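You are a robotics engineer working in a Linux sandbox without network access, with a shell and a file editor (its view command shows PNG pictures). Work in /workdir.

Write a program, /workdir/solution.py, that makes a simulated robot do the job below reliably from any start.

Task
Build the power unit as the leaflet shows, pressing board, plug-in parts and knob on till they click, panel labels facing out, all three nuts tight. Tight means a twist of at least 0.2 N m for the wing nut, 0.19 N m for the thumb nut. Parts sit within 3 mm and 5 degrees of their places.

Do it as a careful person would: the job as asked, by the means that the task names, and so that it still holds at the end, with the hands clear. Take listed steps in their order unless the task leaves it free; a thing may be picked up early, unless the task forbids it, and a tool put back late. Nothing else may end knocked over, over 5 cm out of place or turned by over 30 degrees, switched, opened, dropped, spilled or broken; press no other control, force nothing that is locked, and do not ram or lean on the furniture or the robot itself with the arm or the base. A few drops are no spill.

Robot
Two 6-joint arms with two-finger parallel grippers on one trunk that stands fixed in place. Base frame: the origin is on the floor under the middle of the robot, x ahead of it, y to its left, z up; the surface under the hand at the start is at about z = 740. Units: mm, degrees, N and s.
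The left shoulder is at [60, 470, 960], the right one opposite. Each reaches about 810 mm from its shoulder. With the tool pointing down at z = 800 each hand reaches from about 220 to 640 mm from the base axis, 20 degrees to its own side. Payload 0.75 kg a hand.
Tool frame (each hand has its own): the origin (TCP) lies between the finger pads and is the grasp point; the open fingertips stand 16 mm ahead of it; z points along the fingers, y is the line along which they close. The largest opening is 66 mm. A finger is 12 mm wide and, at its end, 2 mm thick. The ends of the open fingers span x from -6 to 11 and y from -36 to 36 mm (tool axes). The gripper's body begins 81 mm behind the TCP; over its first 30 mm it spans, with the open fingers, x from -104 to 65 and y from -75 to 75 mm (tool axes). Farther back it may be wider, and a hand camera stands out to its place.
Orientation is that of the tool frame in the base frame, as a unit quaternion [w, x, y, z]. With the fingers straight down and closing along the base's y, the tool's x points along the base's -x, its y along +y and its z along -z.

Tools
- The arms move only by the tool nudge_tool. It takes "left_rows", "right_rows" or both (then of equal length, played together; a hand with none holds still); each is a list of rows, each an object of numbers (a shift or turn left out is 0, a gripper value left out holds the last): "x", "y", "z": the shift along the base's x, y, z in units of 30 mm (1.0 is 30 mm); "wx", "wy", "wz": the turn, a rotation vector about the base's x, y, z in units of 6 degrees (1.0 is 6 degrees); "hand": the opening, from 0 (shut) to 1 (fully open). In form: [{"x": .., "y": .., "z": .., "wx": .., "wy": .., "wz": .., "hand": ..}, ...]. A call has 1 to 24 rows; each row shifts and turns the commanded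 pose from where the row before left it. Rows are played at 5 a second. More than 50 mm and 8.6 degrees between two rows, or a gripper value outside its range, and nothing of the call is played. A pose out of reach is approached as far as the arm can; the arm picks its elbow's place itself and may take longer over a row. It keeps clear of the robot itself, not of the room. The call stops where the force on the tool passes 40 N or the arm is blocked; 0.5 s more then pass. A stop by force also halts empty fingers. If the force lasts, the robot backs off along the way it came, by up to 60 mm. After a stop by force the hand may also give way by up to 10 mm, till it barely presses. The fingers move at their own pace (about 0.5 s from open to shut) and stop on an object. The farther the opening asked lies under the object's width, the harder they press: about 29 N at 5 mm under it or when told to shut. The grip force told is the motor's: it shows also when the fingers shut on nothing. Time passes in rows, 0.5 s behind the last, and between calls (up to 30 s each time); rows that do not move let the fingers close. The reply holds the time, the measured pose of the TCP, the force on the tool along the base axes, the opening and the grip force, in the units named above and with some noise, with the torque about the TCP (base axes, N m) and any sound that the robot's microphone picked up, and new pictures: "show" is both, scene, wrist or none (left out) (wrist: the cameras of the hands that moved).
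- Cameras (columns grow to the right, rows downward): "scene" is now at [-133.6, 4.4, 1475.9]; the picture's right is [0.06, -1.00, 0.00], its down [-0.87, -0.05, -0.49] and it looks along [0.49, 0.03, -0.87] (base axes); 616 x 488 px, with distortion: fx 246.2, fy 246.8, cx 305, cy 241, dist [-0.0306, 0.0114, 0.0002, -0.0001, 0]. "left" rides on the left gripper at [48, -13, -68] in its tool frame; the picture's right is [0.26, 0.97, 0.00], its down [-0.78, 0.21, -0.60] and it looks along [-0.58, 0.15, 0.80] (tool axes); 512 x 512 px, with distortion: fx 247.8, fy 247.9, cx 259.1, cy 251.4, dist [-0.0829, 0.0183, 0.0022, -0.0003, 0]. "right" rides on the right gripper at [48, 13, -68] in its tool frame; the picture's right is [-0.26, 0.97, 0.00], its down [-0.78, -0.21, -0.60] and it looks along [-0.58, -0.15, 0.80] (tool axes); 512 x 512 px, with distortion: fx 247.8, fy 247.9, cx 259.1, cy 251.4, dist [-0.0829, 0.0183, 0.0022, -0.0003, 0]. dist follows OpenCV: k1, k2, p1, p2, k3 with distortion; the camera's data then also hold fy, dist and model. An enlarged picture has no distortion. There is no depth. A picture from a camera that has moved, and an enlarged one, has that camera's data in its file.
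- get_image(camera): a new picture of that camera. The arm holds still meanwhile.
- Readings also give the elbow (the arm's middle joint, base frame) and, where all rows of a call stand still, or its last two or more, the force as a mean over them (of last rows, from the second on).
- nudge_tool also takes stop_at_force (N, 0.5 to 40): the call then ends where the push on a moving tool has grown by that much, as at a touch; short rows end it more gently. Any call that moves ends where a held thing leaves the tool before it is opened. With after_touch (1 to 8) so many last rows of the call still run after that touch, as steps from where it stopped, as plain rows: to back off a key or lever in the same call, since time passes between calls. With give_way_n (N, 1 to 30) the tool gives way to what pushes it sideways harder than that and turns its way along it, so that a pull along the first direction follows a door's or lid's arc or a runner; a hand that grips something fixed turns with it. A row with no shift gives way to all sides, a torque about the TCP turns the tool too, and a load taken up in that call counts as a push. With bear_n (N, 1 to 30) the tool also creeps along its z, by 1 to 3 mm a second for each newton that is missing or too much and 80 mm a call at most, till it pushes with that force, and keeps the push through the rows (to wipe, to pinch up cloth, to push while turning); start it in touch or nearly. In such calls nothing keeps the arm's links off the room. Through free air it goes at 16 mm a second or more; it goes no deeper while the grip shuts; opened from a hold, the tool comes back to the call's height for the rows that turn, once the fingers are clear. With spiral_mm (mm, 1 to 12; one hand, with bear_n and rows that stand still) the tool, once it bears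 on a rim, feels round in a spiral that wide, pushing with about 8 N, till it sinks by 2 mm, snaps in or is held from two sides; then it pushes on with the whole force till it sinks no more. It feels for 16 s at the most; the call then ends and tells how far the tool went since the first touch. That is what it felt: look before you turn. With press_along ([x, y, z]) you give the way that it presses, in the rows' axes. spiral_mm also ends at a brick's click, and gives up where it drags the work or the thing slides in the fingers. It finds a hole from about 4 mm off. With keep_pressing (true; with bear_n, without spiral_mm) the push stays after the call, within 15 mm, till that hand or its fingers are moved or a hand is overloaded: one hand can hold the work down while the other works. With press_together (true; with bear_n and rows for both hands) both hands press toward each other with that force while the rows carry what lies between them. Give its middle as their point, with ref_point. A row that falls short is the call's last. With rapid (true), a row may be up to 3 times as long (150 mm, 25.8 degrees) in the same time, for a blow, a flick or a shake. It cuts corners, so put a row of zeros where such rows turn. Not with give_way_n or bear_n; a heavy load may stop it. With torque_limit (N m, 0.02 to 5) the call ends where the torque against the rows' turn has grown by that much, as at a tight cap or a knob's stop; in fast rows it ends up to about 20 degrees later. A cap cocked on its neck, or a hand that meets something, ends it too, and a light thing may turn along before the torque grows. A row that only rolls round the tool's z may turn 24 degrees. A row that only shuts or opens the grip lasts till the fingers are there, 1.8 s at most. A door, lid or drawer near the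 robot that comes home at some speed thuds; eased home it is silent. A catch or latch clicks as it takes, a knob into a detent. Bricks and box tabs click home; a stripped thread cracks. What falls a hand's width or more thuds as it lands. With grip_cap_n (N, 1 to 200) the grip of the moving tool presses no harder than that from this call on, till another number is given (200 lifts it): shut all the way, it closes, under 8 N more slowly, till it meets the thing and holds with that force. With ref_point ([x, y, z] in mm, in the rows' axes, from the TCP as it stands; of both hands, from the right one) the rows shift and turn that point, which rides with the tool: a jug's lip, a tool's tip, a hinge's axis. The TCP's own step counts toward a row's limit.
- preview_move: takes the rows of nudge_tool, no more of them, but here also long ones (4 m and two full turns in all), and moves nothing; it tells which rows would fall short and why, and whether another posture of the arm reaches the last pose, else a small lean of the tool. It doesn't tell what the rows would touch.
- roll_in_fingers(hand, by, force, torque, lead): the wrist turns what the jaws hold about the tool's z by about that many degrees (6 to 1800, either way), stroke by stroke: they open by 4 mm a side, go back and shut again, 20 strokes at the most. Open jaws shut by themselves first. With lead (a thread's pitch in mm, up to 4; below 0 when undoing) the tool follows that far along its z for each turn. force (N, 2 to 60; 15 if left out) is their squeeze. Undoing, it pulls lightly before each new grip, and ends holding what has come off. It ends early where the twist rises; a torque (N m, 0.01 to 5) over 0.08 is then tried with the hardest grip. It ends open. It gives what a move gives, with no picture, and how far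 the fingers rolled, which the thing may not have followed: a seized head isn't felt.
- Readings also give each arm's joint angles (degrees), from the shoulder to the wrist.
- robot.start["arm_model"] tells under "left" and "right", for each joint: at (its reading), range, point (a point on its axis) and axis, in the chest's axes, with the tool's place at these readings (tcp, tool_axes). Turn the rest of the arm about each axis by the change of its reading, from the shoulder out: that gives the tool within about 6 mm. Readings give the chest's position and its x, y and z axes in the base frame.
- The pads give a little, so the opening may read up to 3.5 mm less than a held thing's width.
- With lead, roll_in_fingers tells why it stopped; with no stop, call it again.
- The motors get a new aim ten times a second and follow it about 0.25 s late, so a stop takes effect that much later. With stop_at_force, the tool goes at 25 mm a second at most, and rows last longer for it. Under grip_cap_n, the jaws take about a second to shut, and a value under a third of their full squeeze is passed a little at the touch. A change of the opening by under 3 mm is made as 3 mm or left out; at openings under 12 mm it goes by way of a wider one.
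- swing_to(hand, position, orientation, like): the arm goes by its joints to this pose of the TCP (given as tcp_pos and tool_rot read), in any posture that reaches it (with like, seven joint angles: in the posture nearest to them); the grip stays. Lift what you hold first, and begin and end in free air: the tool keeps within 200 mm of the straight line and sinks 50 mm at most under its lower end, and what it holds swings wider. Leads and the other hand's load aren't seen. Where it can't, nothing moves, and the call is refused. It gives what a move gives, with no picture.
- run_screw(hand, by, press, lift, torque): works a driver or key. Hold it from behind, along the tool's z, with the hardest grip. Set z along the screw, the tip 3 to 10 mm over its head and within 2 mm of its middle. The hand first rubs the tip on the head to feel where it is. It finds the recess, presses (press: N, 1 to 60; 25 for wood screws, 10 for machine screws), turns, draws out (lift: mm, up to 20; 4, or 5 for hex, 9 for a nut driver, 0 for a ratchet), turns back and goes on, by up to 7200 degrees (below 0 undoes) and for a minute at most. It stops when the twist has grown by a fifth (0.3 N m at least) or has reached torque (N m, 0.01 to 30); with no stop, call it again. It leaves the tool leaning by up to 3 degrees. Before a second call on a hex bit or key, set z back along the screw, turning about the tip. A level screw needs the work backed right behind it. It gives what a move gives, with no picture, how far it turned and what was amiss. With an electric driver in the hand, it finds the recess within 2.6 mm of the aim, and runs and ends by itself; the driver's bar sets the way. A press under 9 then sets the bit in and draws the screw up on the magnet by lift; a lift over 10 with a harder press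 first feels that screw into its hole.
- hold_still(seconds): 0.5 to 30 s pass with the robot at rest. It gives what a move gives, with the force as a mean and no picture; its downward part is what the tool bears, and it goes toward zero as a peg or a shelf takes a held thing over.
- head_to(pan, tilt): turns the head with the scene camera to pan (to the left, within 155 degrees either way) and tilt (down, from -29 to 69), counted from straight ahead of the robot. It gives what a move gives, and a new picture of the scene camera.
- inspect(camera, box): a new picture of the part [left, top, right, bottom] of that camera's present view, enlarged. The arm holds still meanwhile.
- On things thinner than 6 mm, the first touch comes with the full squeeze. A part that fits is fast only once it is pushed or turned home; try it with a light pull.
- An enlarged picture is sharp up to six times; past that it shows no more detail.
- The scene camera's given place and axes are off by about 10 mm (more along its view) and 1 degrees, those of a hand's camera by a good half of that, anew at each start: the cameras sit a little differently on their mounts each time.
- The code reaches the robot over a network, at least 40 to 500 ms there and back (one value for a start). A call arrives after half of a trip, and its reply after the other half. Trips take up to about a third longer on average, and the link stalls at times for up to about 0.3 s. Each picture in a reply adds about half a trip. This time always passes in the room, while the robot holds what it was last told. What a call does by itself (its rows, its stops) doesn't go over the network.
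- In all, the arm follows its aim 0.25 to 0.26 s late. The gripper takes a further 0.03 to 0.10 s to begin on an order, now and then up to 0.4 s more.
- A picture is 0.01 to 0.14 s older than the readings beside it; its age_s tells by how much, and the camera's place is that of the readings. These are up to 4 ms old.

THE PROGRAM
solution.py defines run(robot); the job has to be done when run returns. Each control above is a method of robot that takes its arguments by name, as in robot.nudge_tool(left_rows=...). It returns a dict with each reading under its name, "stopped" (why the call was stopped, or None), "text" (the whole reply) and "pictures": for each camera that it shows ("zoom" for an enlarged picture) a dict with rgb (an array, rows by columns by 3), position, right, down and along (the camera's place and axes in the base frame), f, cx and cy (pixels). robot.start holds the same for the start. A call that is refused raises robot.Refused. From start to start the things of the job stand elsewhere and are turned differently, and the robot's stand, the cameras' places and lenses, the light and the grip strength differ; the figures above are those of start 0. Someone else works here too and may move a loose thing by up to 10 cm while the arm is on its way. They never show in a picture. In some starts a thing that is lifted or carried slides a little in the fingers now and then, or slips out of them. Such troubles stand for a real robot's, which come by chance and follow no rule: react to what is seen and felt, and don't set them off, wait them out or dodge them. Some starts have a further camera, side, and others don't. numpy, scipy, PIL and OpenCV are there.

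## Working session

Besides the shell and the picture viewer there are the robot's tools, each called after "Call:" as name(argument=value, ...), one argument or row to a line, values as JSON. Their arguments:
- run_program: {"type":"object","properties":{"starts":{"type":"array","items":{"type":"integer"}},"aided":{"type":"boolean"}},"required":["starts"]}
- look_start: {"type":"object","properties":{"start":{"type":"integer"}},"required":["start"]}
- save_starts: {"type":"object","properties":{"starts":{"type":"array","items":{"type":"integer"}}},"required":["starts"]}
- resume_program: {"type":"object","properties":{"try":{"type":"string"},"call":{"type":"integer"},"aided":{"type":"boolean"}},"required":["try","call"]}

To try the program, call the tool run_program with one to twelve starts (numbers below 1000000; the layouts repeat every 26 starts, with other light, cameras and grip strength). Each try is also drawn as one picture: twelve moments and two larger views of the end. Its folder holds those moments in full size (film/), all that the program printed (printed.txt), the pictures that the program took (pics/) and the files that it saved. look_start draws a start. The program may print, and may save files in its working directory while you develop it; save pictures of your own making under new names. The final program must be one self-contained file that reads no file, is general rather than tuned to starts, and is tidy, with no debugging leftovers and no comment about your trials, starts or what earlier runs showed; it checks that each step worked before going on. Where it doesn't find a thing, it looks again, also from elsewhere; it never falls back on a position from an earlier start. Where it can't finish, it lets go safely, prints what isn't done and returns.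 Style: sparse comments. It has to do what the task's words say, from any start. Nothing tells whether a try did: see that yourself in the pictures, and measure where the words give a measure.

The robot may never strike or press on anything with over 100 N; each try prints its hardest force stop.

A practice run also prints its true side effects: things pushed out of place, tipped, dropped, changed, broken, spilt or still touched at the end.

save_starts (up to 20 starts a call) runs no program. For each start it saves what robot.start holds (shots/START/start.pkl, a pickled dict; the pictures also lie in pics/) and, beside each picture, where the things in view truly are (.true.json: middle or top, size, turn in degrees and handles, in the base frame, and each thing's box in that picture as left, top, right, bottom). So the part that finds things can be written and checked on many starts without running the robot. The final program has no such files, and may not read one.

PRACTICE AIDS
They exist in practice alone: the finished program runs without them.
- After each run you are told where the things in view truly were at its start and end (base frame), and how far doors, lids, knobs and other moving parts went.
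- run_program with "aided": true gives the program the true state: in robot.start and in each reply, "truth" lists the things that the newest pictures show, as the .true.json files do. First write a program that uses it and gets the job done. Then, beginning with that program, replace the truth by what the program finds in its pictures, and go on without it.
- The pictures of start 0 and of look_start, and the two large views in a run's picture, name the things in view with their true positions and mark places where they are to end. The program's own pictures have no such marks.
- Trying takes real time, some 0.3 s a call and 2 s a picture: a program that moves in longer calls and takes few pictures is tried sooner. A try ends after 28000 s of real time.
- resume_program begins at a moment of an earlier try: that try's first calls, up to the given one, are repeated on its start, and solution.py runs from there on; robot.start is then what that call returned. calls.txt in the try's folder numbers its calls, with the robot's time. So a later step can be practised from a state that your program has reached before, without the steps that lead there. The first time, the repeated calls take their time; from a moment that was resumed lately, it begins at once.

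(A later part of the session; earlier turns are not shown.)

```bash
cd /workdir && wc -l src/*.py dev/*.py
```

```text
    92 src/a_geom.py
   127 src/b_shape.py
   162 src/c_parts.py
   213 src/d_vision.py
   105 src/e_arm.py
   167 src/f_motion.py
    97 src/g_calibrate.py
   219 src/h_find.py
   129 src/i_things.py
   112 src/j_plan.py
     9 dev/c1.py
    10 dev/c2.py
    25 dev/d1.py
    16 dev/d2.py
     5 dev/d3.py
    35 dev/d4.py
     5 dev/d5.py
    76 dev/env.py
    39 dev/f1.py
    36 dev/f2.py
    25 dev/harness.py
     4 dev/j1.py
    13 dev/j2.py
    31 dev/j3.py
     7 dev/j4.py
    15 dev/j5.py
    17 dev/k1.py
     7 dev/k10.py
    27 dev/k11.py
    21 dev/k2.py
    27 dev/k3.py
    12 dev/k4.py
    11 dev/k5.py
    13 dev/k6.py
    28 dev/k7.py
    20 dev/k8.py
    37 dev/k9.py
    69 dev/kin0.py
     8 dev/l1.py
    18 dev/m1.py
    36 dev/m2.py
    43 dev/m3.py
    34 dev/m4.py
    13 dev/p1.py
    14 dev/s1.py
    10 dev/s2.py
    24 dev/s3.py
     9 dev/s4.py
     6 dev/s5.py
    10 dev/sheet.py
     2 dev/show.py
    30 dev/t1.py
    46 dev/try1.py
    10 dev/v1.py
     4 dev/v2.py
    10 dev/v3.py
    52 dev/v4.py
    10 dev/v5.py
    11 dev/v6.py
    38 dev/vis.py
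  2501 total
```

```bash
cd /workdir && cat src/a_geom.py src/b_shape.py src/c_parts.py
```

```text
"""Builds the power unit of the leaflet, guided by the hand cameras. Units: mm, N, radians."""
import copy
import heapq
import os
from itertools import combinations, product

os.environ.setdefault("OPENBLAS_NUM_THREADS", "1")

import cv2
import numpy as np
from scipy.spatial import ConvexHull
from scipy.spatial.transform import Rotation

cv2.setNumThreads(1)

DEG = np.pi / 180
BENCH = 740.0
UP = np.array([0.0, 0.0, 1.0])
norm = np.linalg.norm


# ---------------------------------------------------------------- poses (4 x 4 matrices)

def shift(x, y=None, z=None):
    T = np.eye(4)
    T[:3, 3] = x if y is None else (x, y, z)
    return T


def turn(vector):
    T = np.eye(4)
    T[:3, :3] = cv2.Rodrigues(np.array(vector, float))[0]
    return T


def rx(a):
    return turn((a, 0, 0))


def ry(a):
    return turn((0, a, 0))


def rz(a):
    return turn((0, 0, a))


def inv(T):
    out = np.eye(4)
    out[:3, :3] = T[:3, :3].T
    out[:3, 3] = -T[:3, 3] @ T[:3, :3]
    return out


def apply(T, points):
    return np.asarray(points, float) @ T[:3, :3].T + T[:3, 3]


def rotvec(T):
    return cv2.Rodrigues(np.ascontiguousarray(T[:3, :3]))[0].ravel()


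def moved(T, d):
    """T shifted by d[:3] and turned about its own origin by d[3:], both in the outer axes."""
    out = turn(d[3:]) @ T
    out[:3, 3] = T[:3, 3] + d[:3]
    return out


def offset(A, B):
    """The d for which moved(A, d) is B."""
    return np.r_[B[:3, 3] - A[:3, 3], rotvec(B[:3, :3] @ A[:3, :3].T)]


def about(point, T):
    return shift(point) @ T @ shift(-np.asarray(point, float))


def heading(v):
    return np.arctan2(v[1], v[0])


def wrap(a):
    return (a + np.pi) % (2 * np.pi) - np.pi


def unit(v):
    return v / (norm(v, axis=-1, keepdims=True) + 1e-12)


def skew(v):
    return np.array([[0, -v[2], v[1]], [v[2], 0, -v[0]], [-v[1], v[0], 0]])


# ---------------------------------------------------------------- shapes made of convex solids

PALETTE = dict(
    bench=(110, 140, 170), black=(42, 42, 44), white=(205, 203, 195), metal=(170, 170, 170),
    grey=(122, 124, 124), teal=(45, 110, 125), pcb=(40, 100, 50), cream=(200, 190, 165),
    pink=(210, 125, 145), yellow=(215, 180, 35), copper=(150, 75, 25), navy=(35, 52, 135),
    red=(220, 45, 35), green=(50, 160, 80), orange=(235, 120, 30), brass=(165, 135, 50),
    ink=(65, 65, 65), finger=(40, 40, 40), gold=(190, 150, 60))
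COLOUR = {name: i for i, name in enumerate(PALETTE)}
OPPONENT = np.array([[0.4, 0.4, 0.2], [1.3, -1.3, 0], [0.65, 0.65, -1.3]], np.float32) / 255
LOOKS = np.array(list(PALETTE.values()), np.float32) @ OPPONENT.T


class Solid:
    """A convex solid between two polygons. Only its edges named in `use` are looked for:
    b(ottom), t(op), s(ide)."""

    def __init__(self, bottom, top, colour, use="bts"):
        self.bottom, self.top = np.array(bottom, float), np.array(top, float)
        self.colour, self.use = colour, use

    def at(self, T):
        return Solid(apply(T, self.bottom), apply(T, self.top), self.colour, self.use)


def prism(outline, z0, z1, colour, use="bts", top=None):
    low, high = np.array(outline, float), np.array(outline if top is None else top, float)
    return Solid(np.c_[low, np.full(len(low), z0)], np.c_[high, np.full(len(low), z1)], colour, use)


def rect(w, d, x=0.0, y=0.0):
    return np.array([(-w, -d), (w, -d), (w, d), (-w, d)]) / 2 + (x, y)


def circle(r, x=0.0, y=0.0):
    n = 32 if r > 17 else 24 if r > 5.2 else 14
    a = np.arange(n) * 2 * np.pi / n
    return np.c_[np.cos(a), np.sin(a)] * r * (1 + 3.3 / n ** 2) + (x, y)


def keyed(w, d, cut):
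    a, b = w / 2, d / 2
    return [(-a, -b), (a, -b), (a, b - cut), (a - cut, b), (-a, b)]


def blunted(w, d, cut):
    a, b = w / 2, d / 2
    half = np.array([(cut - a, -b), (a - cut, -b), (a, cut - b), (a, b - cut)])
    return np.vstack([half, -half])


def block(x0, x1, y0, y1, z0, z1, colour, use="bts"):
    return prism([(x0, y0), (x1, y0), (x1, y1), (x0, y1)], z0, z1, colour, use)


class Shape:
    def __init__(self, solids):
        self.solids = solids
        planes, first, colours, edges, balls = [], [], [], [], []
        for s in solids:
            lo, hi, n, k = s.bottom, s.top, len(s.bottom), len(colours)
            lo2, hi2 = np.roll(lo, -1, 0), np.roll(hi, -1, 0)
            normals = unit(np.vstack([np.cross(hi2 - lo, hi - lo2),
                                      np.cross(lo, lo2).sum(0), np.cross(hi, hi2).sum(0)]))
            through = np.vstack([(lo + lo2 + hi + hi2) / 4, lo.mean(0), hi.mean(0)])
            middle = through[-2:].mean(0)
            normals *= np.sign(((through - middle) * normals).sum(1))[:, None]
            planes.append(np.c_[normals, -(normals * through).sum(1)])
            first.append(k)
            colours += [COLOUR[s.colour]] * (n + 2)
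            balls.append(np.r_[middle, norm(np.vstack([lo, hi]) - middle, axis=1).max()])
            for i in range(n):
                if "b" in s.use:
                    edges.append((*lo[i], *lo2[i], k + i, k + n, 0))
                if "t" in s.use:
                    edges.append((*hi[i], *hi2[i], k + i, k + n + 1, 0))
                if "s" in s.use:
                    edges.append((*lo[i], *hi[i], k + i, k + (i - 1) % n, n > 10))
        self.planes = np.vstack(planes)
        self.first = np.r_[first, len(colours)]
        self.colours, self.balls = np.array(colours), np.array(balls)
        edges = np.array(edges).reshape(-1, 9)
        self.a, self.b = edges[:, :3], edges[:, 3:6]
        self.faces, self.smooth = edges[:, 6:8].astype(int), edges[:, 8] > 0
        self.corners = np.vstack([np.vstack([s.bottom, s.top]) for s in solids])
        self.low, self.high = self.corners.min(0), self.corners.max(0)
        self.middle = (self.low + self.high) / 2
        self.radius = norm(self.corners - self.middle, axis=1).max()

    def cast(self, origin, rays):
        """Distance along each unit ray to the shape, and the face that it meets."""
        depth, face = np.full(len(rays), np.inf), np.zeros(len(rays), int)
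        to = self.balls[:, :3] - origin
        near = (to * to).sum(1)[:, None] - (to @ rays.T) ** 2 < self.balls[:, 3:] ** 2
        height = self.planes[:, :3] @ origin + self.planes[:, 3]
        for s in np.flatnonzero(near.any(1)):
            i, own = np.flatnonzero(near[s]), slice(self.first[s], self.first[s + 1])
            slope = rays[i] @ self.planes[own, :3].T + 1e-12
            t = -height[own] / slope
            entering = np.where(slope < 0, t, -np.inf)
            enter = entering.max(1)
            hit = (enter < np.where(slope > 0, t, np.inf).min(1)) & (enter > 0) & (enter < depth[i])
            depth[i[hit]], face[i[hit]] = enter[hit], entering[hit].argmax(1) + own.start
        return depth, face

    def distance(self, points):
        """A lower bound of each point's distance from the shape; negative inside."""
        height = points @ self.planes[:, :3].T + self.planes[:, 3]
        return np.maximum.reduceat(height, self.first[:-1], axis=1).min(1)


def cast(bodies, origin, rays):
    """Depth, colour, normal and body index where the rays meet the (shape, pose) bodies."""
    depth, colour = np.full(len(rays), np.inf), np.zeros(len(rays), int)
    normal, who = np.tile(UP, (len(rays), 1)), np.full(len(rays), -1)
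    for k, (shape, T) in enumerate(bodies):
        to = apply(T, shape.middle) - origin
        i = np.flatnonzero(to @ to - (rays @ to) ** 2 < shape.radius ** 2)
        if len(i):
            d, face = shape.cast(apply(inv(T), origin), rays[i] @ T[:3, :3])
            hit = d < depth[i]
            i, face = i[hit], face[hit]
            depth[i], colour[i], who[i] = d[hit], shape.colours[face], k
            normal[i] = shape.planes[face, :3] @ T[:3, :3].T
    return depth, colour, normal, who


# ---------------------------------------------------------------- the parts
# Each stands on z = 0 as it sits in the unit: x along the unit, -y its front, keyed corner at +x +y.

def rod(r, z0, z1, colour, use="bts", x=0.0, y=0.0, r_top=None):
    outline = circle(r)
    return prism(outline + (x, y), z0, z1, colour, use, outline * (r_top or r) / r + (x, y))


def spot(outline, z, colour):
    return prism(outline, z, z + 0.05, colour, "t")


def socket(x, y, w, d, z0, z1, colour, cut=0.0):
    a, b = w / 2 + 0.45, d / 2 + 0.45
    section = [(0, z0), (2.55, z0), (2.55, z1), (1.2, z1), (0, z1 - 1.2)]
    mitres = [[(s * (a + out), t * (b + out), z) for out, z in section]
              for s, t in ((1, 1), (-1, 1), (-1, -1), (1, -1))]
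    walls = [Solid(mitres[i - 1], mitres[i], colour, "s") for i in range(4)]
    if cut:
        walls.append(prism([(a, b), (a - cut, b), (a, b - cut)], z0, z1 - 1.2, colour))
    return [s.at(shift(x, y, 0)) for s in walls]


def plug(w, d, cut, colour):
    tabs = [block(s * (w / 2 + 0.05), s * (w / 2 - 8), -2, 2, -0.05, 3, "metal") for s in (-1, 1)]
    return [prism(keyed(w, d, cut), 0, 7, colour), *tabs]


def chassis_solids():
    side = [block(120, 132, -73.5, 73.5, 0, 67.9, "teal"), block(125, 132, -82, 82, 0, 67.9, "teal"),
            block(120, 125, 76.5, 82, 0, 67.9, "teal", "bs"), block(120, 125, -82, -76.5, 0, 67.9, "teal", "bs"),
            rod(3, 68, 81.5, "white", "bs", 126), rod(3, 81.5, 83, "white", "ts", 126, 0, 2)]
    posts = [(-28, 56), (-28, -56), (108, 56), (40, 0), (24, 57), (108, -57)]
    return [block(-124, 124, -81.8, 81.8, 0, 6, "grey"), block(38.3, 101.6, -109.8, -81, 0, 6, "grey"),
            *side, *[s.at(rz(np.pi)) for s in side],
            rod(3, 6, 44, "metal", "", -80, 34), rod(3, 44, 57.5, "metal", "s", -80, 34),
            rod(3, 57.5, 59, "metal", "ts", -80, 34, 2),
            *[rod(4.5, 6, 10.85, "white", "bts", x, y) for x, y in posts],
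            *[rod(2.6, 11, 20, "white", "", x, y, 1.5) for x, y in posts[4:]],
            *socket(-80, -40, 15, 50, 6, 22, "black"), *socket(70, -98, 40, 14, 6, 12, "green", 4)]


def board_solids():
    solids = [prism(rect(150, 124), 0, 2, "pcb"), spot(rect(44, 24, 34, 40), 2.2, "pink"),
              prism(rect(22, 12, -4.7, 2), 2, 24, "black"), prism(blunted(14, 22, 2) + (-4.7, 2), 4, 19.3, "yellow"),
              *socket(-50, 40, 26, 26, 2, 8, "cream", 5), *socket(-50, 2, 26, 26, 2, 8, "cream", 5),
              *socket(-48, -38, 32, 28, 2, 8, "cream", 5), *socket(-6, -42, 22, 30, 2, 8, "cream", 5),
              *socket(34, 40, 50, 30, 2, 8, "cream")]
    for y in (-8, -40):
        for s in (-1, 1):
            solids += [prism(rect(9, 14, 43 + s * 19.5, y), 2, 7, "metal", "t"),
                       prism(rect(2.4, 12, 43 + s * 27.2, y), 2, 14.6, "cream"),
                       *[prism(rect(9, 1.6, 43 + s * 19.5, y + t * 7.6), 2, 21, "metal", "",
                               rect(9, 1.6, 43 + s * 19.5, y + t * 9.4)) for t in (-1, 1)]]
    return solids


def lid_solids():
    return [prism(rect(268, 164), 0, 2, "white"),
            *[spot(rect(3.3, 36, x, 50), 2.1, "ink") for x in range(-100, 101, 10)],
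            *[spot(circle(3.7, x), 2, "metal") for x in (-126, 126)],
            prism(blunted(104, 13, 2), 20, 24, "black"), prism(rect(100, 9), 24, 26, "black", ""),
            *[prism(rect(11, 11, x), 2, 20, "black", "") for x in (-45, 45)],
            rod(7.3, 2, 3.5, "grey", "", 70, -48), rod(3, 3.5, 16.5, "metal", "", 70, -48)]


def capacitor_solids():
    return [*plug(26, 26, 5, "black"), rod(11.7, 7, 42, "navy", "bs"), rod(11.7, 42, 43, "navy", r_top=10.7),
            spot(circle(9.4), 43.2, "metal"), block(-3.1, 3.1, 10, 12, 7, 41.5, "white")]


def relay_solids():
    return [*plug(22, 30, 5, "black"), prism(rect(19.9, 27.8), 7, 31.3, "red", "bs"),
            prism(rect(19.9, 27.8), 31.3, 32.3, "red", top=rect(18, 26))]


def terminal_solids():
    places = (-15, -5, 5, 15)
    return [*plug(40, 14, 4, "green"), prism(rect(39.8, 13.7), 7.6, 23.2, "green", "bs"),
            prism(rect(39.8, 13.7), 23.2, 24.2, "green", top=rect(38, 12)),
            *[spot(circle(2.7, x), 24.5, "white") for x in places],
            *[spot(rect(6, 6.5, x, 14.5), 6.9, "ink").at(rx(90 * DEG)) for x in places]]


def wing_nut_solids():
    wing = prism([(6.3, 1), (17, 5.1), (17, 14), (10.1, 14), (6.3, 9)], -1.9, 1.9, "metal")
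    return [rod(7.1, 0, 9, "metal"), spot(circle(3.35), 9, "grey"),
            wing.at(rx(90 * DEG)), wing.at(rz(np.pi) @ rx(90 * DEG))]


def fuse_solids():
    along_z = [rod(7, -15.6, 15.6, "white", "s"), rod(7.15, 15.6, 25.5, "metal"), rod(7.15, -25.5, -15.6, "metal")]
    return [s.at(shift(0, 0, 7.1) @ ry(90 * DEG)) for s in along_z]


def panel_solids(colour, prints):
    plate = prism([(-121, 0), (121, 0), (124, 3), (124, 61), (-124, 61), (-124, 3)], -1, 1, colour)
    return [s.at(rx(90 * DEG)) for s in (plate, *prints)]


def stand_solids(length, width, x, y, gap, clip, height):
    return [prism(rect(length, width), 0, 4, "black"),
            *[prism(rect(clip, 3, i * x, j * y + k * gap), 4, height, "black", "")
              for i, j, k in product((-1, 1), repeat=3)]]


LEAFLET_LEAN = 60 * DEG
SHAPES = {name: Shape(solids) for name, solids in {
    "chassis": chassis_solids(),
    "board": board_solids(),
    "lid": lid_solids(),
    "seat": [rod(27, 0, 3, "white"), rod(9.9, 3, 15, "white"), spot(circle(3.4), 15, "grey")],
    "transformer": [rod(24, 0, 3, "copper", "", r_top=26.6), rod(26.6, 3, 7.5, "copper", "s"),
                    rod(27, 7.5, 22.5, "yellow"), rod(26.6, 22.5, 26.6, "copper", "s"),
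                    rod(26.6, 26.6, 29, "copper", r_top=24), spot(circle(11.7), 29, "black")],
    "disc": [rod(23, 0, 9, "black"), spot(circle(3.4), 9, "ink")],
    "wing nut": wing_nut_solids(),
    "choke": [*plug(32, 28, 5, "black"), rod(12.6, 7, 20.5, "yellow"), spot(circle(5.7), 20.5, "copper")],
    "capacitor": capacitor_solids(),
    "heat sink": [prism(rect(50, 30), 0, 32, "black")],
    "relay": relay_solids(),
    "fuse": fuse_solids(),
    "terminal block": terminal_solids(),
    "fan": [prism(rect(15, 50), 0, 50, "black"), spot(rect(8, 16, -25), 7.5, "white").at(ry(90 * DEG))],
    "front panel": panel_solids("white", [spot(rect(84, 28, -56, 33), 1.2, "black")]),
    "rear panel": panel_solids("black", [prism(rect(50, 24, 70, 32), -1.1, -1, "white", "b"),
                                         *[prism(rect(3.5, 38, x, 32), -1.1, 1.1, "grey", "")
                                           for x in range(-104, -47, 8)]]),
    "knob": [rod(12.1, 0, 17, "orange")],
    "thumb nut": [rod(7, 0, 2.5, "brass", ""), rod(12.65, 2.5, 13, "brass"), spot(circle(3.35), 13, "ink")],
    "rack": stand_solids(230, 66, 84, 20, 4.5, 20, 18),
    "fuse holder": stand_solids(84, 70, 19.5, 18, 9, 9, 17),
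    "leaflet": [block(0, 350, -215, 215, -3, 0, "white").at(ry(-LEAFLET_LEAN))],
}.items()}


def finger_solids(side):
    """A finger in tool axes when shut: a triangular frame whose tip alone touches a held thing."""
    def slab(outline, use, thick=1.65, taper=0.377):
        x, z = np.array(outline, float).T
        return Solid(np.c_[x, side * (0.04 + 0.101 * (TIP - z)), z],
                     np.c_[x, side * (thick + taper * (TIP - z)), z], "finger", use)

    def rail(x, slope):
        return lambda z: (x + slope * (TIP - z), z)

    A, a, b, B = rail(-1.28, -0.364), rail(8.02, -0.35), rail(-0.55, 0.18), rail(8.68, 0.218)
    return [slab([A(TIP), B(TIP), B(-0.2), A(-0.2)], "bts"),
            slab([A(-0.2), a(-0.2), a(-26), A(-26)], "bt"), slab([b(-0.2), B(-0.2), B(-26), b(-26)], "bt"),
            slab([A(-26), a(-26), a(-52), A(-52)], "b"), slab([b(-26), B(-26), B(-38), b(-40)], ""),
            slab([b(-40), B(-36), (29, -46), (30.5, -54), (21, -59), (20, -49)], "", 9, 0.28),
            slab([A(-52), (21, -55), (21, -75), (-24, -75)], "", 21, 0.1)]


TIP = 16.0
FINGERS = {side: Shape(finger_solids(side)) for side in (-1, 1)}


def finger_bodies(tool, width):
    return [(shape, tool @ shift(0, side * width / 2, 0)) for side, shape in FINGERS.items()]
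```

```bash
cd /workdir && cat src/d_vision.py src/e_arm.py
```

```text
# ---------------------------------------------------------------- fitting shapes to pictures

def contrast(brightness):
    return 0.6 * (brightness + 0.03) ** -0.4


class View:
    """An undistorted picture with the pose of its camera."""

    def __init__(self, picture):
        self.rgb, self.f = np.ascontiguousarray(picture["rgb"], np.uint8), float(picture["f"])
        self.c = np.array([picture["cx"], picture["cy"]], float) - 0.5
        if picture.get("dist") is not None:
            K = np.array([[self.f, 0, self.c[0]], [0, self.f, self.c[1]], [0, 0, 1]])
            self.rgb = cv2.undistort(self.rgb, K, np.array(picture["dist"], float))
        self.read = shift(picture["position"])
        axes = np.array([picture["right"], picture["down"], picture["along"]]).T
        self.read[:3, :3] = Rotation.from_matrix(axes).as_matrix()
        self.pose, self.hand, self.shape, self.codes = self.read, [], None, None
        self.size = np.array(self.rgb.shape[1::-1])
        self.blurred = {}

    def copy(self, pose):
        view = copy.copy(self)
        view.pose, view.hand, view.blurred = pose, [], {}
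        return view

    def features(self, sigma):
        if sigma not in self.blurred:
            self.blurred[sigma] = cv2.GaussianBlur(cv2.transform(np.float32(self.rgb), OPPONENT), (0, 0), sigma)
        return self.blurred[sigma]

    def project(self, points):
        p = apply(inv(self.pose), points)
        return p[..., :2] / np.maximum(p[..., 2:], 1.0) * self.f + self.c

    def rays(self, pixels):
        xy = (np.asarray(pixels, float) - self.c) / self.f
        return unit(np.concatenate([xy, np.ones_like(xy[..., :1])], -1)) @ self.pose[:3, :3].T

    def on_plane(self, pixels, z):
        rays, eye = self.rays(pixels), self.pose[:3, 3]
        return eye + rays * (z - eye[2]) / np.minimum(rays[..., 2:], -1e-3)

    def inside(self, pixels, margin=4):
        return ((pixels > margin) & (pixels < self.size - 1 - margin)).all(-1)

    def scale(self, point):
        """Pixels per mm at that point."""
        return self.f / max(apply(inv(self.pose), point)[2], 20.0)

    def sample(self, pixels, sigma):
        p = pixels.astype(np.float32)
        return cv2.remap(self.features(sigma), p[..., 0], p[..., 1], cv2.INTER_LINEAR,
                         borderMode=cv2.BORDER_REPLICATE)


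class Outline:
    """Points on the edges of a posed shape that a view should show, with the step in colour at each."""

    def __init__(self, view, shape, T, others=(), count=900):
        self.view, self.points = view, np.zeros((0, 3))
        eye = view.pose[:3, 3]
        front = (shape.planes[:, :3] @ apply(inv(T), eye) + shape.planes[:, 3] > 0)[shape.faces].sum(1)
        edge = np.flatnonzero((front == 1) | (front == 2) & ~shape.smooth)
        a, b = shape.a[edge], shape.b[edge]
        ends = np.r_[0, np.cumsum(norm(b - a, axis=1))]
        along = np.interp((np.arange(6000) + 0.5) * ends[-1] / 6000, ends, np.arange(len(ends)))
        e = along.astype(int)
        points, tangents = a[e] + (b - a)[e] * (along - e)[:, None], unit(b - a)[e]
        pixels = view.project(apply(T, points))
        run = view.project(apply(T, points + 0.1 * tangents)) - pixels
        length = np.cumsum(norm(run, axis=1) * ends[-1] / 600 * view.inside(pixels))
        i = np.flatnonzero(np.diff(length // max(length[-1] / count, 2.5), prepend=0) > 0)
        n, pixels, run = len(i), pixels[i], unit(run[i])
        across = np.c_[-run[:, 1], run[:, 0]]
        rays = view.rays(np.vstack([pixels - 1.2 * across, pixels + 1.2 * across, pixels]))
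        depth, colour, normal, who = cast([(shape, T), *others], eye, rays)
        reach = norm(apply(T, points[i]) - eye, axis=1)
        depth, colour, who = depth.reshape(3, n), colour.reshape(3, n), who.reshape(3, n)
        covered = (depth[2] < reach - 0.7) | ((who[:2] > 0) & (depth[:2] < reach - 3)).any(0)
        crease = ((normal[:n] * normal[n:2 * n]).sum(1) < 0.8) | (who[0] != who[1])
        rise = np.where(colour[:2] == COLOUR["finger"], 1, normal[:2 * n, 2].reshape(2, n))
        look = LOOKS[colour[:2]] * np.interp(rise, (-1, 0, 0.7, 1), (0.4, 0.55, 0.9, 1))[..., None]
        step = (look[1] - look[0]) * contrast(look[..., :1].mean(0))
        keep = ~covered & (crease | (colour[0] != colour[1]))
        signed = (norm(step, axis=1) > 0.13) & ((colour[:2] != COLOUR["metal"]).all(0) | (norm(step, axis=1) > 0.3))
        self.points, self.tangents = points[i][keep], tangents[i][keep]
        self.step, self.signed = unit(step[keep]).astype(np.float32), signed[keep]
        self.weight = np.where(self.signed, 1.0, np.where(colour[0] != colour[1], 0.6, 0.2)[keep])
        self.edge, self.along = edge[e[i]][keep], (along - e)[i][keep]

    def __len__(self):
        return len(self.points)

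    def place(self, T):
        """Pixels, normals in the picture and the pixels' motion along them per motion of the pose."""
        view, world = self.view, apply(T, self.points)
        pixels = view.project(world)
        run = unit(view.project(world + 0.1 * self.tangents @ T[:3, :3].T) - pixels)
        across = np.c_[-run[:, 1], run[:, 0]]
        z = np.maximum((world - view.pose[:3, 3]) @ view.pose[:3, 2], 1.0)[:, None]
        pull = np.c_[across * view.f, -(across * (pixels - view.c)).sum(1)] / z @ view.pose[:3, :3].T
        return pixels, across, np.c_[pull, np.cross(world - T[:3, 3], pull)]

    def response(self, pixels, across, reach, pitch):
        """How much like the expected edge the picture is, 0 to 1, at steps along each normal."""
        steps = np.arange(-reach - 1, reach + 2) * pitch
        line = self.view.sample(pixels[:, None] + steps[None, :, None] * across[:, None], max(0.9, 0.6 * pitch))
        change = (line[:, 2:] - line[:, :-2]) * contrast(line[..., :1].mean(1, keepdims=True))
        size = np.sqrt(np.einsum("ijk,ijk->ij", change, change))
        toward = np.maximum(np.einsum("ijk,ik->ij", change, self.step), 0)
        size = np.where(self.signed[:, None], toward * toward / (size + 1e-6), size)
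        return size / (size + np.where(self.signed, 0.06, 0.04)[:, None].astype(np.float32))

    def match(self, T, reach, pitch, spread):
        """Offset of the likeliest edge at each point, its strength, and the motion matrix."""
        pixels, across, J = self.place(T)
        r = self.response(pixels, across, reach + 1, pitch)
        left, mid, right = r[:, :-2], r[:, 1:-1], r[:, 2:]
        steps = np.arange(-reach, reach + 1) * pitch
        rank = np.where((mid >= left) & (mid > right), mid ** 2 * np.exp(-0.5 * (steps / spread) ** 2), 0)
        i, k = np.arange(len(r)), rank.argmax(1)
        left, mid, right = left[i, k], mid[i, k], right[i, k]
        fine = np.clip(0.5 * (left - right) / (left - 2 * mid + right - 1e-9), -0.5, 0.5)
        strength = np.clip((mid - 0.15) / 0.35, 0, 1) * (rank[i, k] > 0) * self.view.inside(pixels, 2)
        return steps[k] + fine * pitch, strength, J

    def slide(self, T, reach):
        """The shift in the picture, within reach pixels, at which the outline matches best."""
        pitch = 1 if reach < 10 else 2 if reach < 36 else 3 if reach < 66 else 5
        n = int(reach / pitch) + 1
        f = self.view.features(max(0.9, 0.6 * pitch))[::pitch, ::pitch]
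        g = np.concatenate([cv2.Sobel(f, -1, 1, 0), cv2.Sobel(f, -1, 0, 1)], 2) / 4 * contrast(f[..., :1])
        g /= np.sqrt(np.einsum("ijk,ijk->ij", g, g))[..., None] + 0.08
        g = np.pad(g, ((n, n + 1), (n, n + 1), (0, 0)))
        pixels, across, _ = self.place(T)
        across, total = across.astype(np.float32), np.zeros((2 * n + 1, 2 * n + 1), np.float32)
        chosen = np.flatnonzero(self.view.inside(pixels, 0))
        chosen = chosen[::len(chosen) // 250 + 1]
        for i, (u, v) in zip(chosen, np.rint(pixels[chosen] / pitch).astype(int)):
            patch = g[v:v + 2 * n + 1, u:u + 2 * n + 1]
            if self.signed[i]:
                total += np.maximum(patch @ np.outer(across[i], self.step[i]).ravel(), 0) ** 2
            else:
                total += self.weight[i] * (patch[..., 0] * across[i, 0] + patch[..., 3] * across[i, 1]) ** 2
        far = (np.arange(-n, n + 1) / n) ** 2
        total *= 1 - 0.08 * (far[:, None] + far[None])
        v, u = np.unravel_index(total.argmax(), total.shape)
        return (np.array([u, v]) - n) * pitch, total[v, u] / (self.weight[chosen].sum() + 1e-6)


class Fit:
    """A pose found in pictures, with the share of the outline that was seen and its information matrix."""

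    def __init__(self, pose, score=0.0, info=None, count=0):
        self.pose, self.score, self.count = pose, score, count
        self.info = np.zeros((6, 6)) if info is None else info


def spread(xy, z, tilt, yaw):
    """Information matrix of a pose known to these mm and degrees."""
    return np.diag(1 / np.array([xy, xy, z, tilt * DEG, tilt * DEG, yaw * DEG]) ** 2)


def blunt(info, limit):
    """The information that is left when an error with the information `limit` is added."""
    return info - info @ np.linalg.solve(info + limit, info)


def fit(views, shape, T, prior, others=(), search=0.0, catch=3.0, count=700, start=None):
    """Pose of the shape near T. The outline is slid up to `search` mm, then drawn to edges within `catch` mm."""
    views = views if isinstance(views, list) else [views]
    expected, T = T, T if start is None else start

    def outlines():
        found = [Outline(v, v.shape or shape, T, [*others, *v.hand], count) for v in views]
        return [o for o in found if len(o) >= 12]

    lines = outlines()
    if lines and search:
        view = lines[0].view
        middle = apply(T, lines[0].points.mean(0))
        slid = view.project(middle) + lines[0].slide(T, min(search * view.scale(middle), 150))[0]
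        ray, eye = view.rays(slid), view.pose[:3, 3]
        pull = prior[:3, :3] @ ray
        T = shift(eye + ray * (pull @ (middle - eye)) / (pull @ ray) - middle) @ T
        lines = outlines()
    if not lines:
        return Fit(expected)
    wide = max(catch * lines[0].view.scale(apply(T, lines[0].points.mean(0))), 3.0)
    drawn_at = T
    for width in [*np.geomspace(wide, 2.5, 3 + int(2 * np.log2(wide / 2.5))), 2.5, 2.5]:
        d = offset(drawn_at, T)
        if norm(d[:3]) + norm(d[3:]) * shape.radius > (4.0 if width > 2.5 else 1.0):
            lines, drawn_at = outlines(), T
            if not lines:
                return Fit(expected)
        pitch = 1 if width < 9 else 2 if width < 20 else 3
        matches = [o.match(T, int(width / pitch + 1), pitch, 0.7 * width) for o in lines]
        error, strength, J = (np.concatenate(x) for x in zip(*matches))
        weight = np.concatenate([o.weight for o in lines])
        trust = min(1.0, 120.0 * len(lines) / weight.sum()) / (0.25 * width) ** 2
        d, back = np.zeros(6), prior @ offset(T, expected)
        for soft in (0.8, 0.45, 0.3):
            w = trust * weight * strength / (1 + ((error - J @ d) / (soft * width)) ** 2) ** 2
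            info = (J * w[:, None]).T @ J
            d = np.linalg.solve(info + prior, J.T @ (w * error) + back)
        T = moved(T, d)
    seen = strength / (1 + ((error - J @ d) / 1.5) ** 4)
    return Fit(T, float(weight @ seen / weight.sum()), info, len(weight))


# ---------------------------------------------------------------- the arms' geometry

SHOULDERS = {"left": np.array([60.0, 470.0, 960.0]), "right": np.array([60.0, -470.0, 960.0])}
MOUNTS = {"left": shift(47.52, -12.33, -68.22) @ turn((-0.54383, -0.41802, 1.26411)),
          "right": shift(48.38, 12.69, -67.25) @ turn((-0.4474, -0.58219, 1.7591))}
AXES = (2, 1, 1, 2, 1, 2)
LINKS = np.array([(0, 0, 0), (59.55, 0, 300), (0, 0, 200), (0, 0, 100), (0, 0, 104.75), (0, 0, 95)])
UPPER_ARM, FOREARM, HAND = norm(LINKS[1]), 300.0, 199.75
CRANK = np.arctan2(LINKS[1, 0], LINKS[1, 2])
LOWEST = np.array([-170, -60, 24, -120, 12, -172]) * DEG
HIGHEST = np.array([170, 68, 165, 120, 122, 172]) * DEG
WEIGHTS = np.array([0, 7.8, 3.2, 4.1, 1.1, 8.3])
CENTRES = np.array([(0, 0, 0), (21, 0, 226), (0, 0, 106), (0, 7, 51), (-11, 0, 47), (-18, 0, 6)])


def chain(base, q):
    """The frames of the six joints and of the tool."""
    frames, T = [], base
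    for axis, angle, link in zip(AXES, q, LINKS):
        frames.append(T @ turn(np.eye(3)[axis] * angle))
        T = frames[-1] @ shift(link)
    return np.array(frames + [T])


def jacobian(frames, point):
    axes = frames[np.arange(6), :3, AXES]
    return np.c_[np.cross(axes, point - frames[:6, :3, 3]), axes].T


def gravity(frames):
    """Torque of the arm's weight on each joint, N mm."""
    return sum(-w * jacobian(frames, apply(frames[i], c))[2] * (np.arange(6) <= i)
               for i, (w, c) in enumerate(zip(WEIGHTS, CENTRES)) if w)


def joints_for(T):
    """Joint angles for tool poses given from the shoulder; out of reach, the elbow is nearly straight."""
    R = T[..., :3, :3]
    x, y, z = np.moveaxis(T[..., :3, 3] - HAND * R[..., 2], -1, 0)
    waist, r = np.arctan2(y, x), np.hypot(x, y)
    bend = np.arccos(np.clip((r * r + z * z - UPPER_ARM ** 2 - FOREARM ** 2) / (2 * UPPER_ARM * FOREARM), -1, 0.985))
    lean = np.arctan2(r, z) - np.arctan2(FOREARM * np.sin(bend), UPPER_ARM + FOREARM * np.cos(bend))
    cw, sw = np.cos(waist)[..., None], np.sin(waist)[..., None]
    cp, sp = np.cos(lean + bend)[..., None], np.sin(lean + bend)[..., None]
    out, side = cw * R[..., 0, :] + sw * R[..., 1, :], cw * R[..., 1, :] - sw * R[..., 0, :]
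    under, ahead = cp * out - sp * R[..., 2, :], sp * out + cp * R[..., 2, :]
    return np.stack([waist, lean - CRANK, bend + CRANK, np.arctan2(side[..., 2], under[..., 2]),
                     np.arccos(np.clip(ahead[..., 2], -1, 1)), np.arctan2(ahead[..., 1], -ahead[..., 0])], -1)


def slack(q):
    """The angle left to the nearest joint limit."""
    return np.minimum(q - LOWEST, HIGHEST - q).min(-1)


class Kinematics:
    """Where the tool and its camera truly are for given motor angles. The unknown errors are those of
    the shoulder's seat (6), the camera's mount (6), the joints' zeros (6), sag (6) and runout (12)."""

    SPREAD = np.r_[[2.5] * 3, [0.4 * DEG] * 3, [0.5] * 3, [0.3 * DEG] * 3, np.array([1, 1, 1, 3, 3, 3]) * DEG,
                   np.array([0.01, 0.08, 0.08, 0.2, 0.2, 0.5]) * DEG / 1000, [0.25 * DEG] * 12]

    def __init__(self, side):
        self.shoulder, self.mount, self.errors = shift(SHOULDERS[side]), MOUNTS[side], np.zeros(len(self.SPREAD))

    @property
    def base(self):
        return moved(self.shoulder, self.errors[:6])

    @property
    def eye(self):
        return moved(self.mount, self.errors[6:12])

    def causes(self, q):
        return np.array([np.ones(6), gravity(chain(self.shoulder, q)), np.sin(q), np.cos(q)])

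    def bent(self, q):
        return (self.causes(q) * self.errors[12:].reshape(4, 6)).sum(0)

    def tool(self, q):
        return chain(self.base, q + self.bent(q))[-1]

    def rough_joints(self, T):
        return joints_for(inv(self.base) @ T) - self.errors[12:18]

    def joints(self, T):
        q = self.rough_joints(T)
        return q + self.errors[12:18] - self.bent(q)

    def strain(self, tools):
        """How awkward it is to come down on these poses; infinite out of reach."""
        q, above = self.rough_joints(tools), self.rough_joints(shift(0, 0, 60) @ tools)
        room, elbow = np.minimum(slack(q), slack(above)) / DEG, np.minimum(q[..., 2], above[..., 2]) / DEG
        cost = (np.maximum(55 - elbow, 0) / 30) ** 3 + np.maximum(15 - room, 0) / 50 + 0.01 * q[..., 5] ** 2
        return np.where(room > 6, cost, np.inf)

    def camera(self, q):
        """The camera's pose, and its motion per error."""
        frames = chain(self.base, q + self.bent(q))
        T = frames[-1] @ self.eye
        J, seat = jacobian(frames, T[:3, 3]), np.eye(6)
        seat[:3, 3:] = -skew(T[:3, 3] - frames[0, :3, 3])
        return T, np.hstack([seat, np.kron(np.eye(2), frames[-1, :3, :3]), *[J * c for c in self.causes(q)]])
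```

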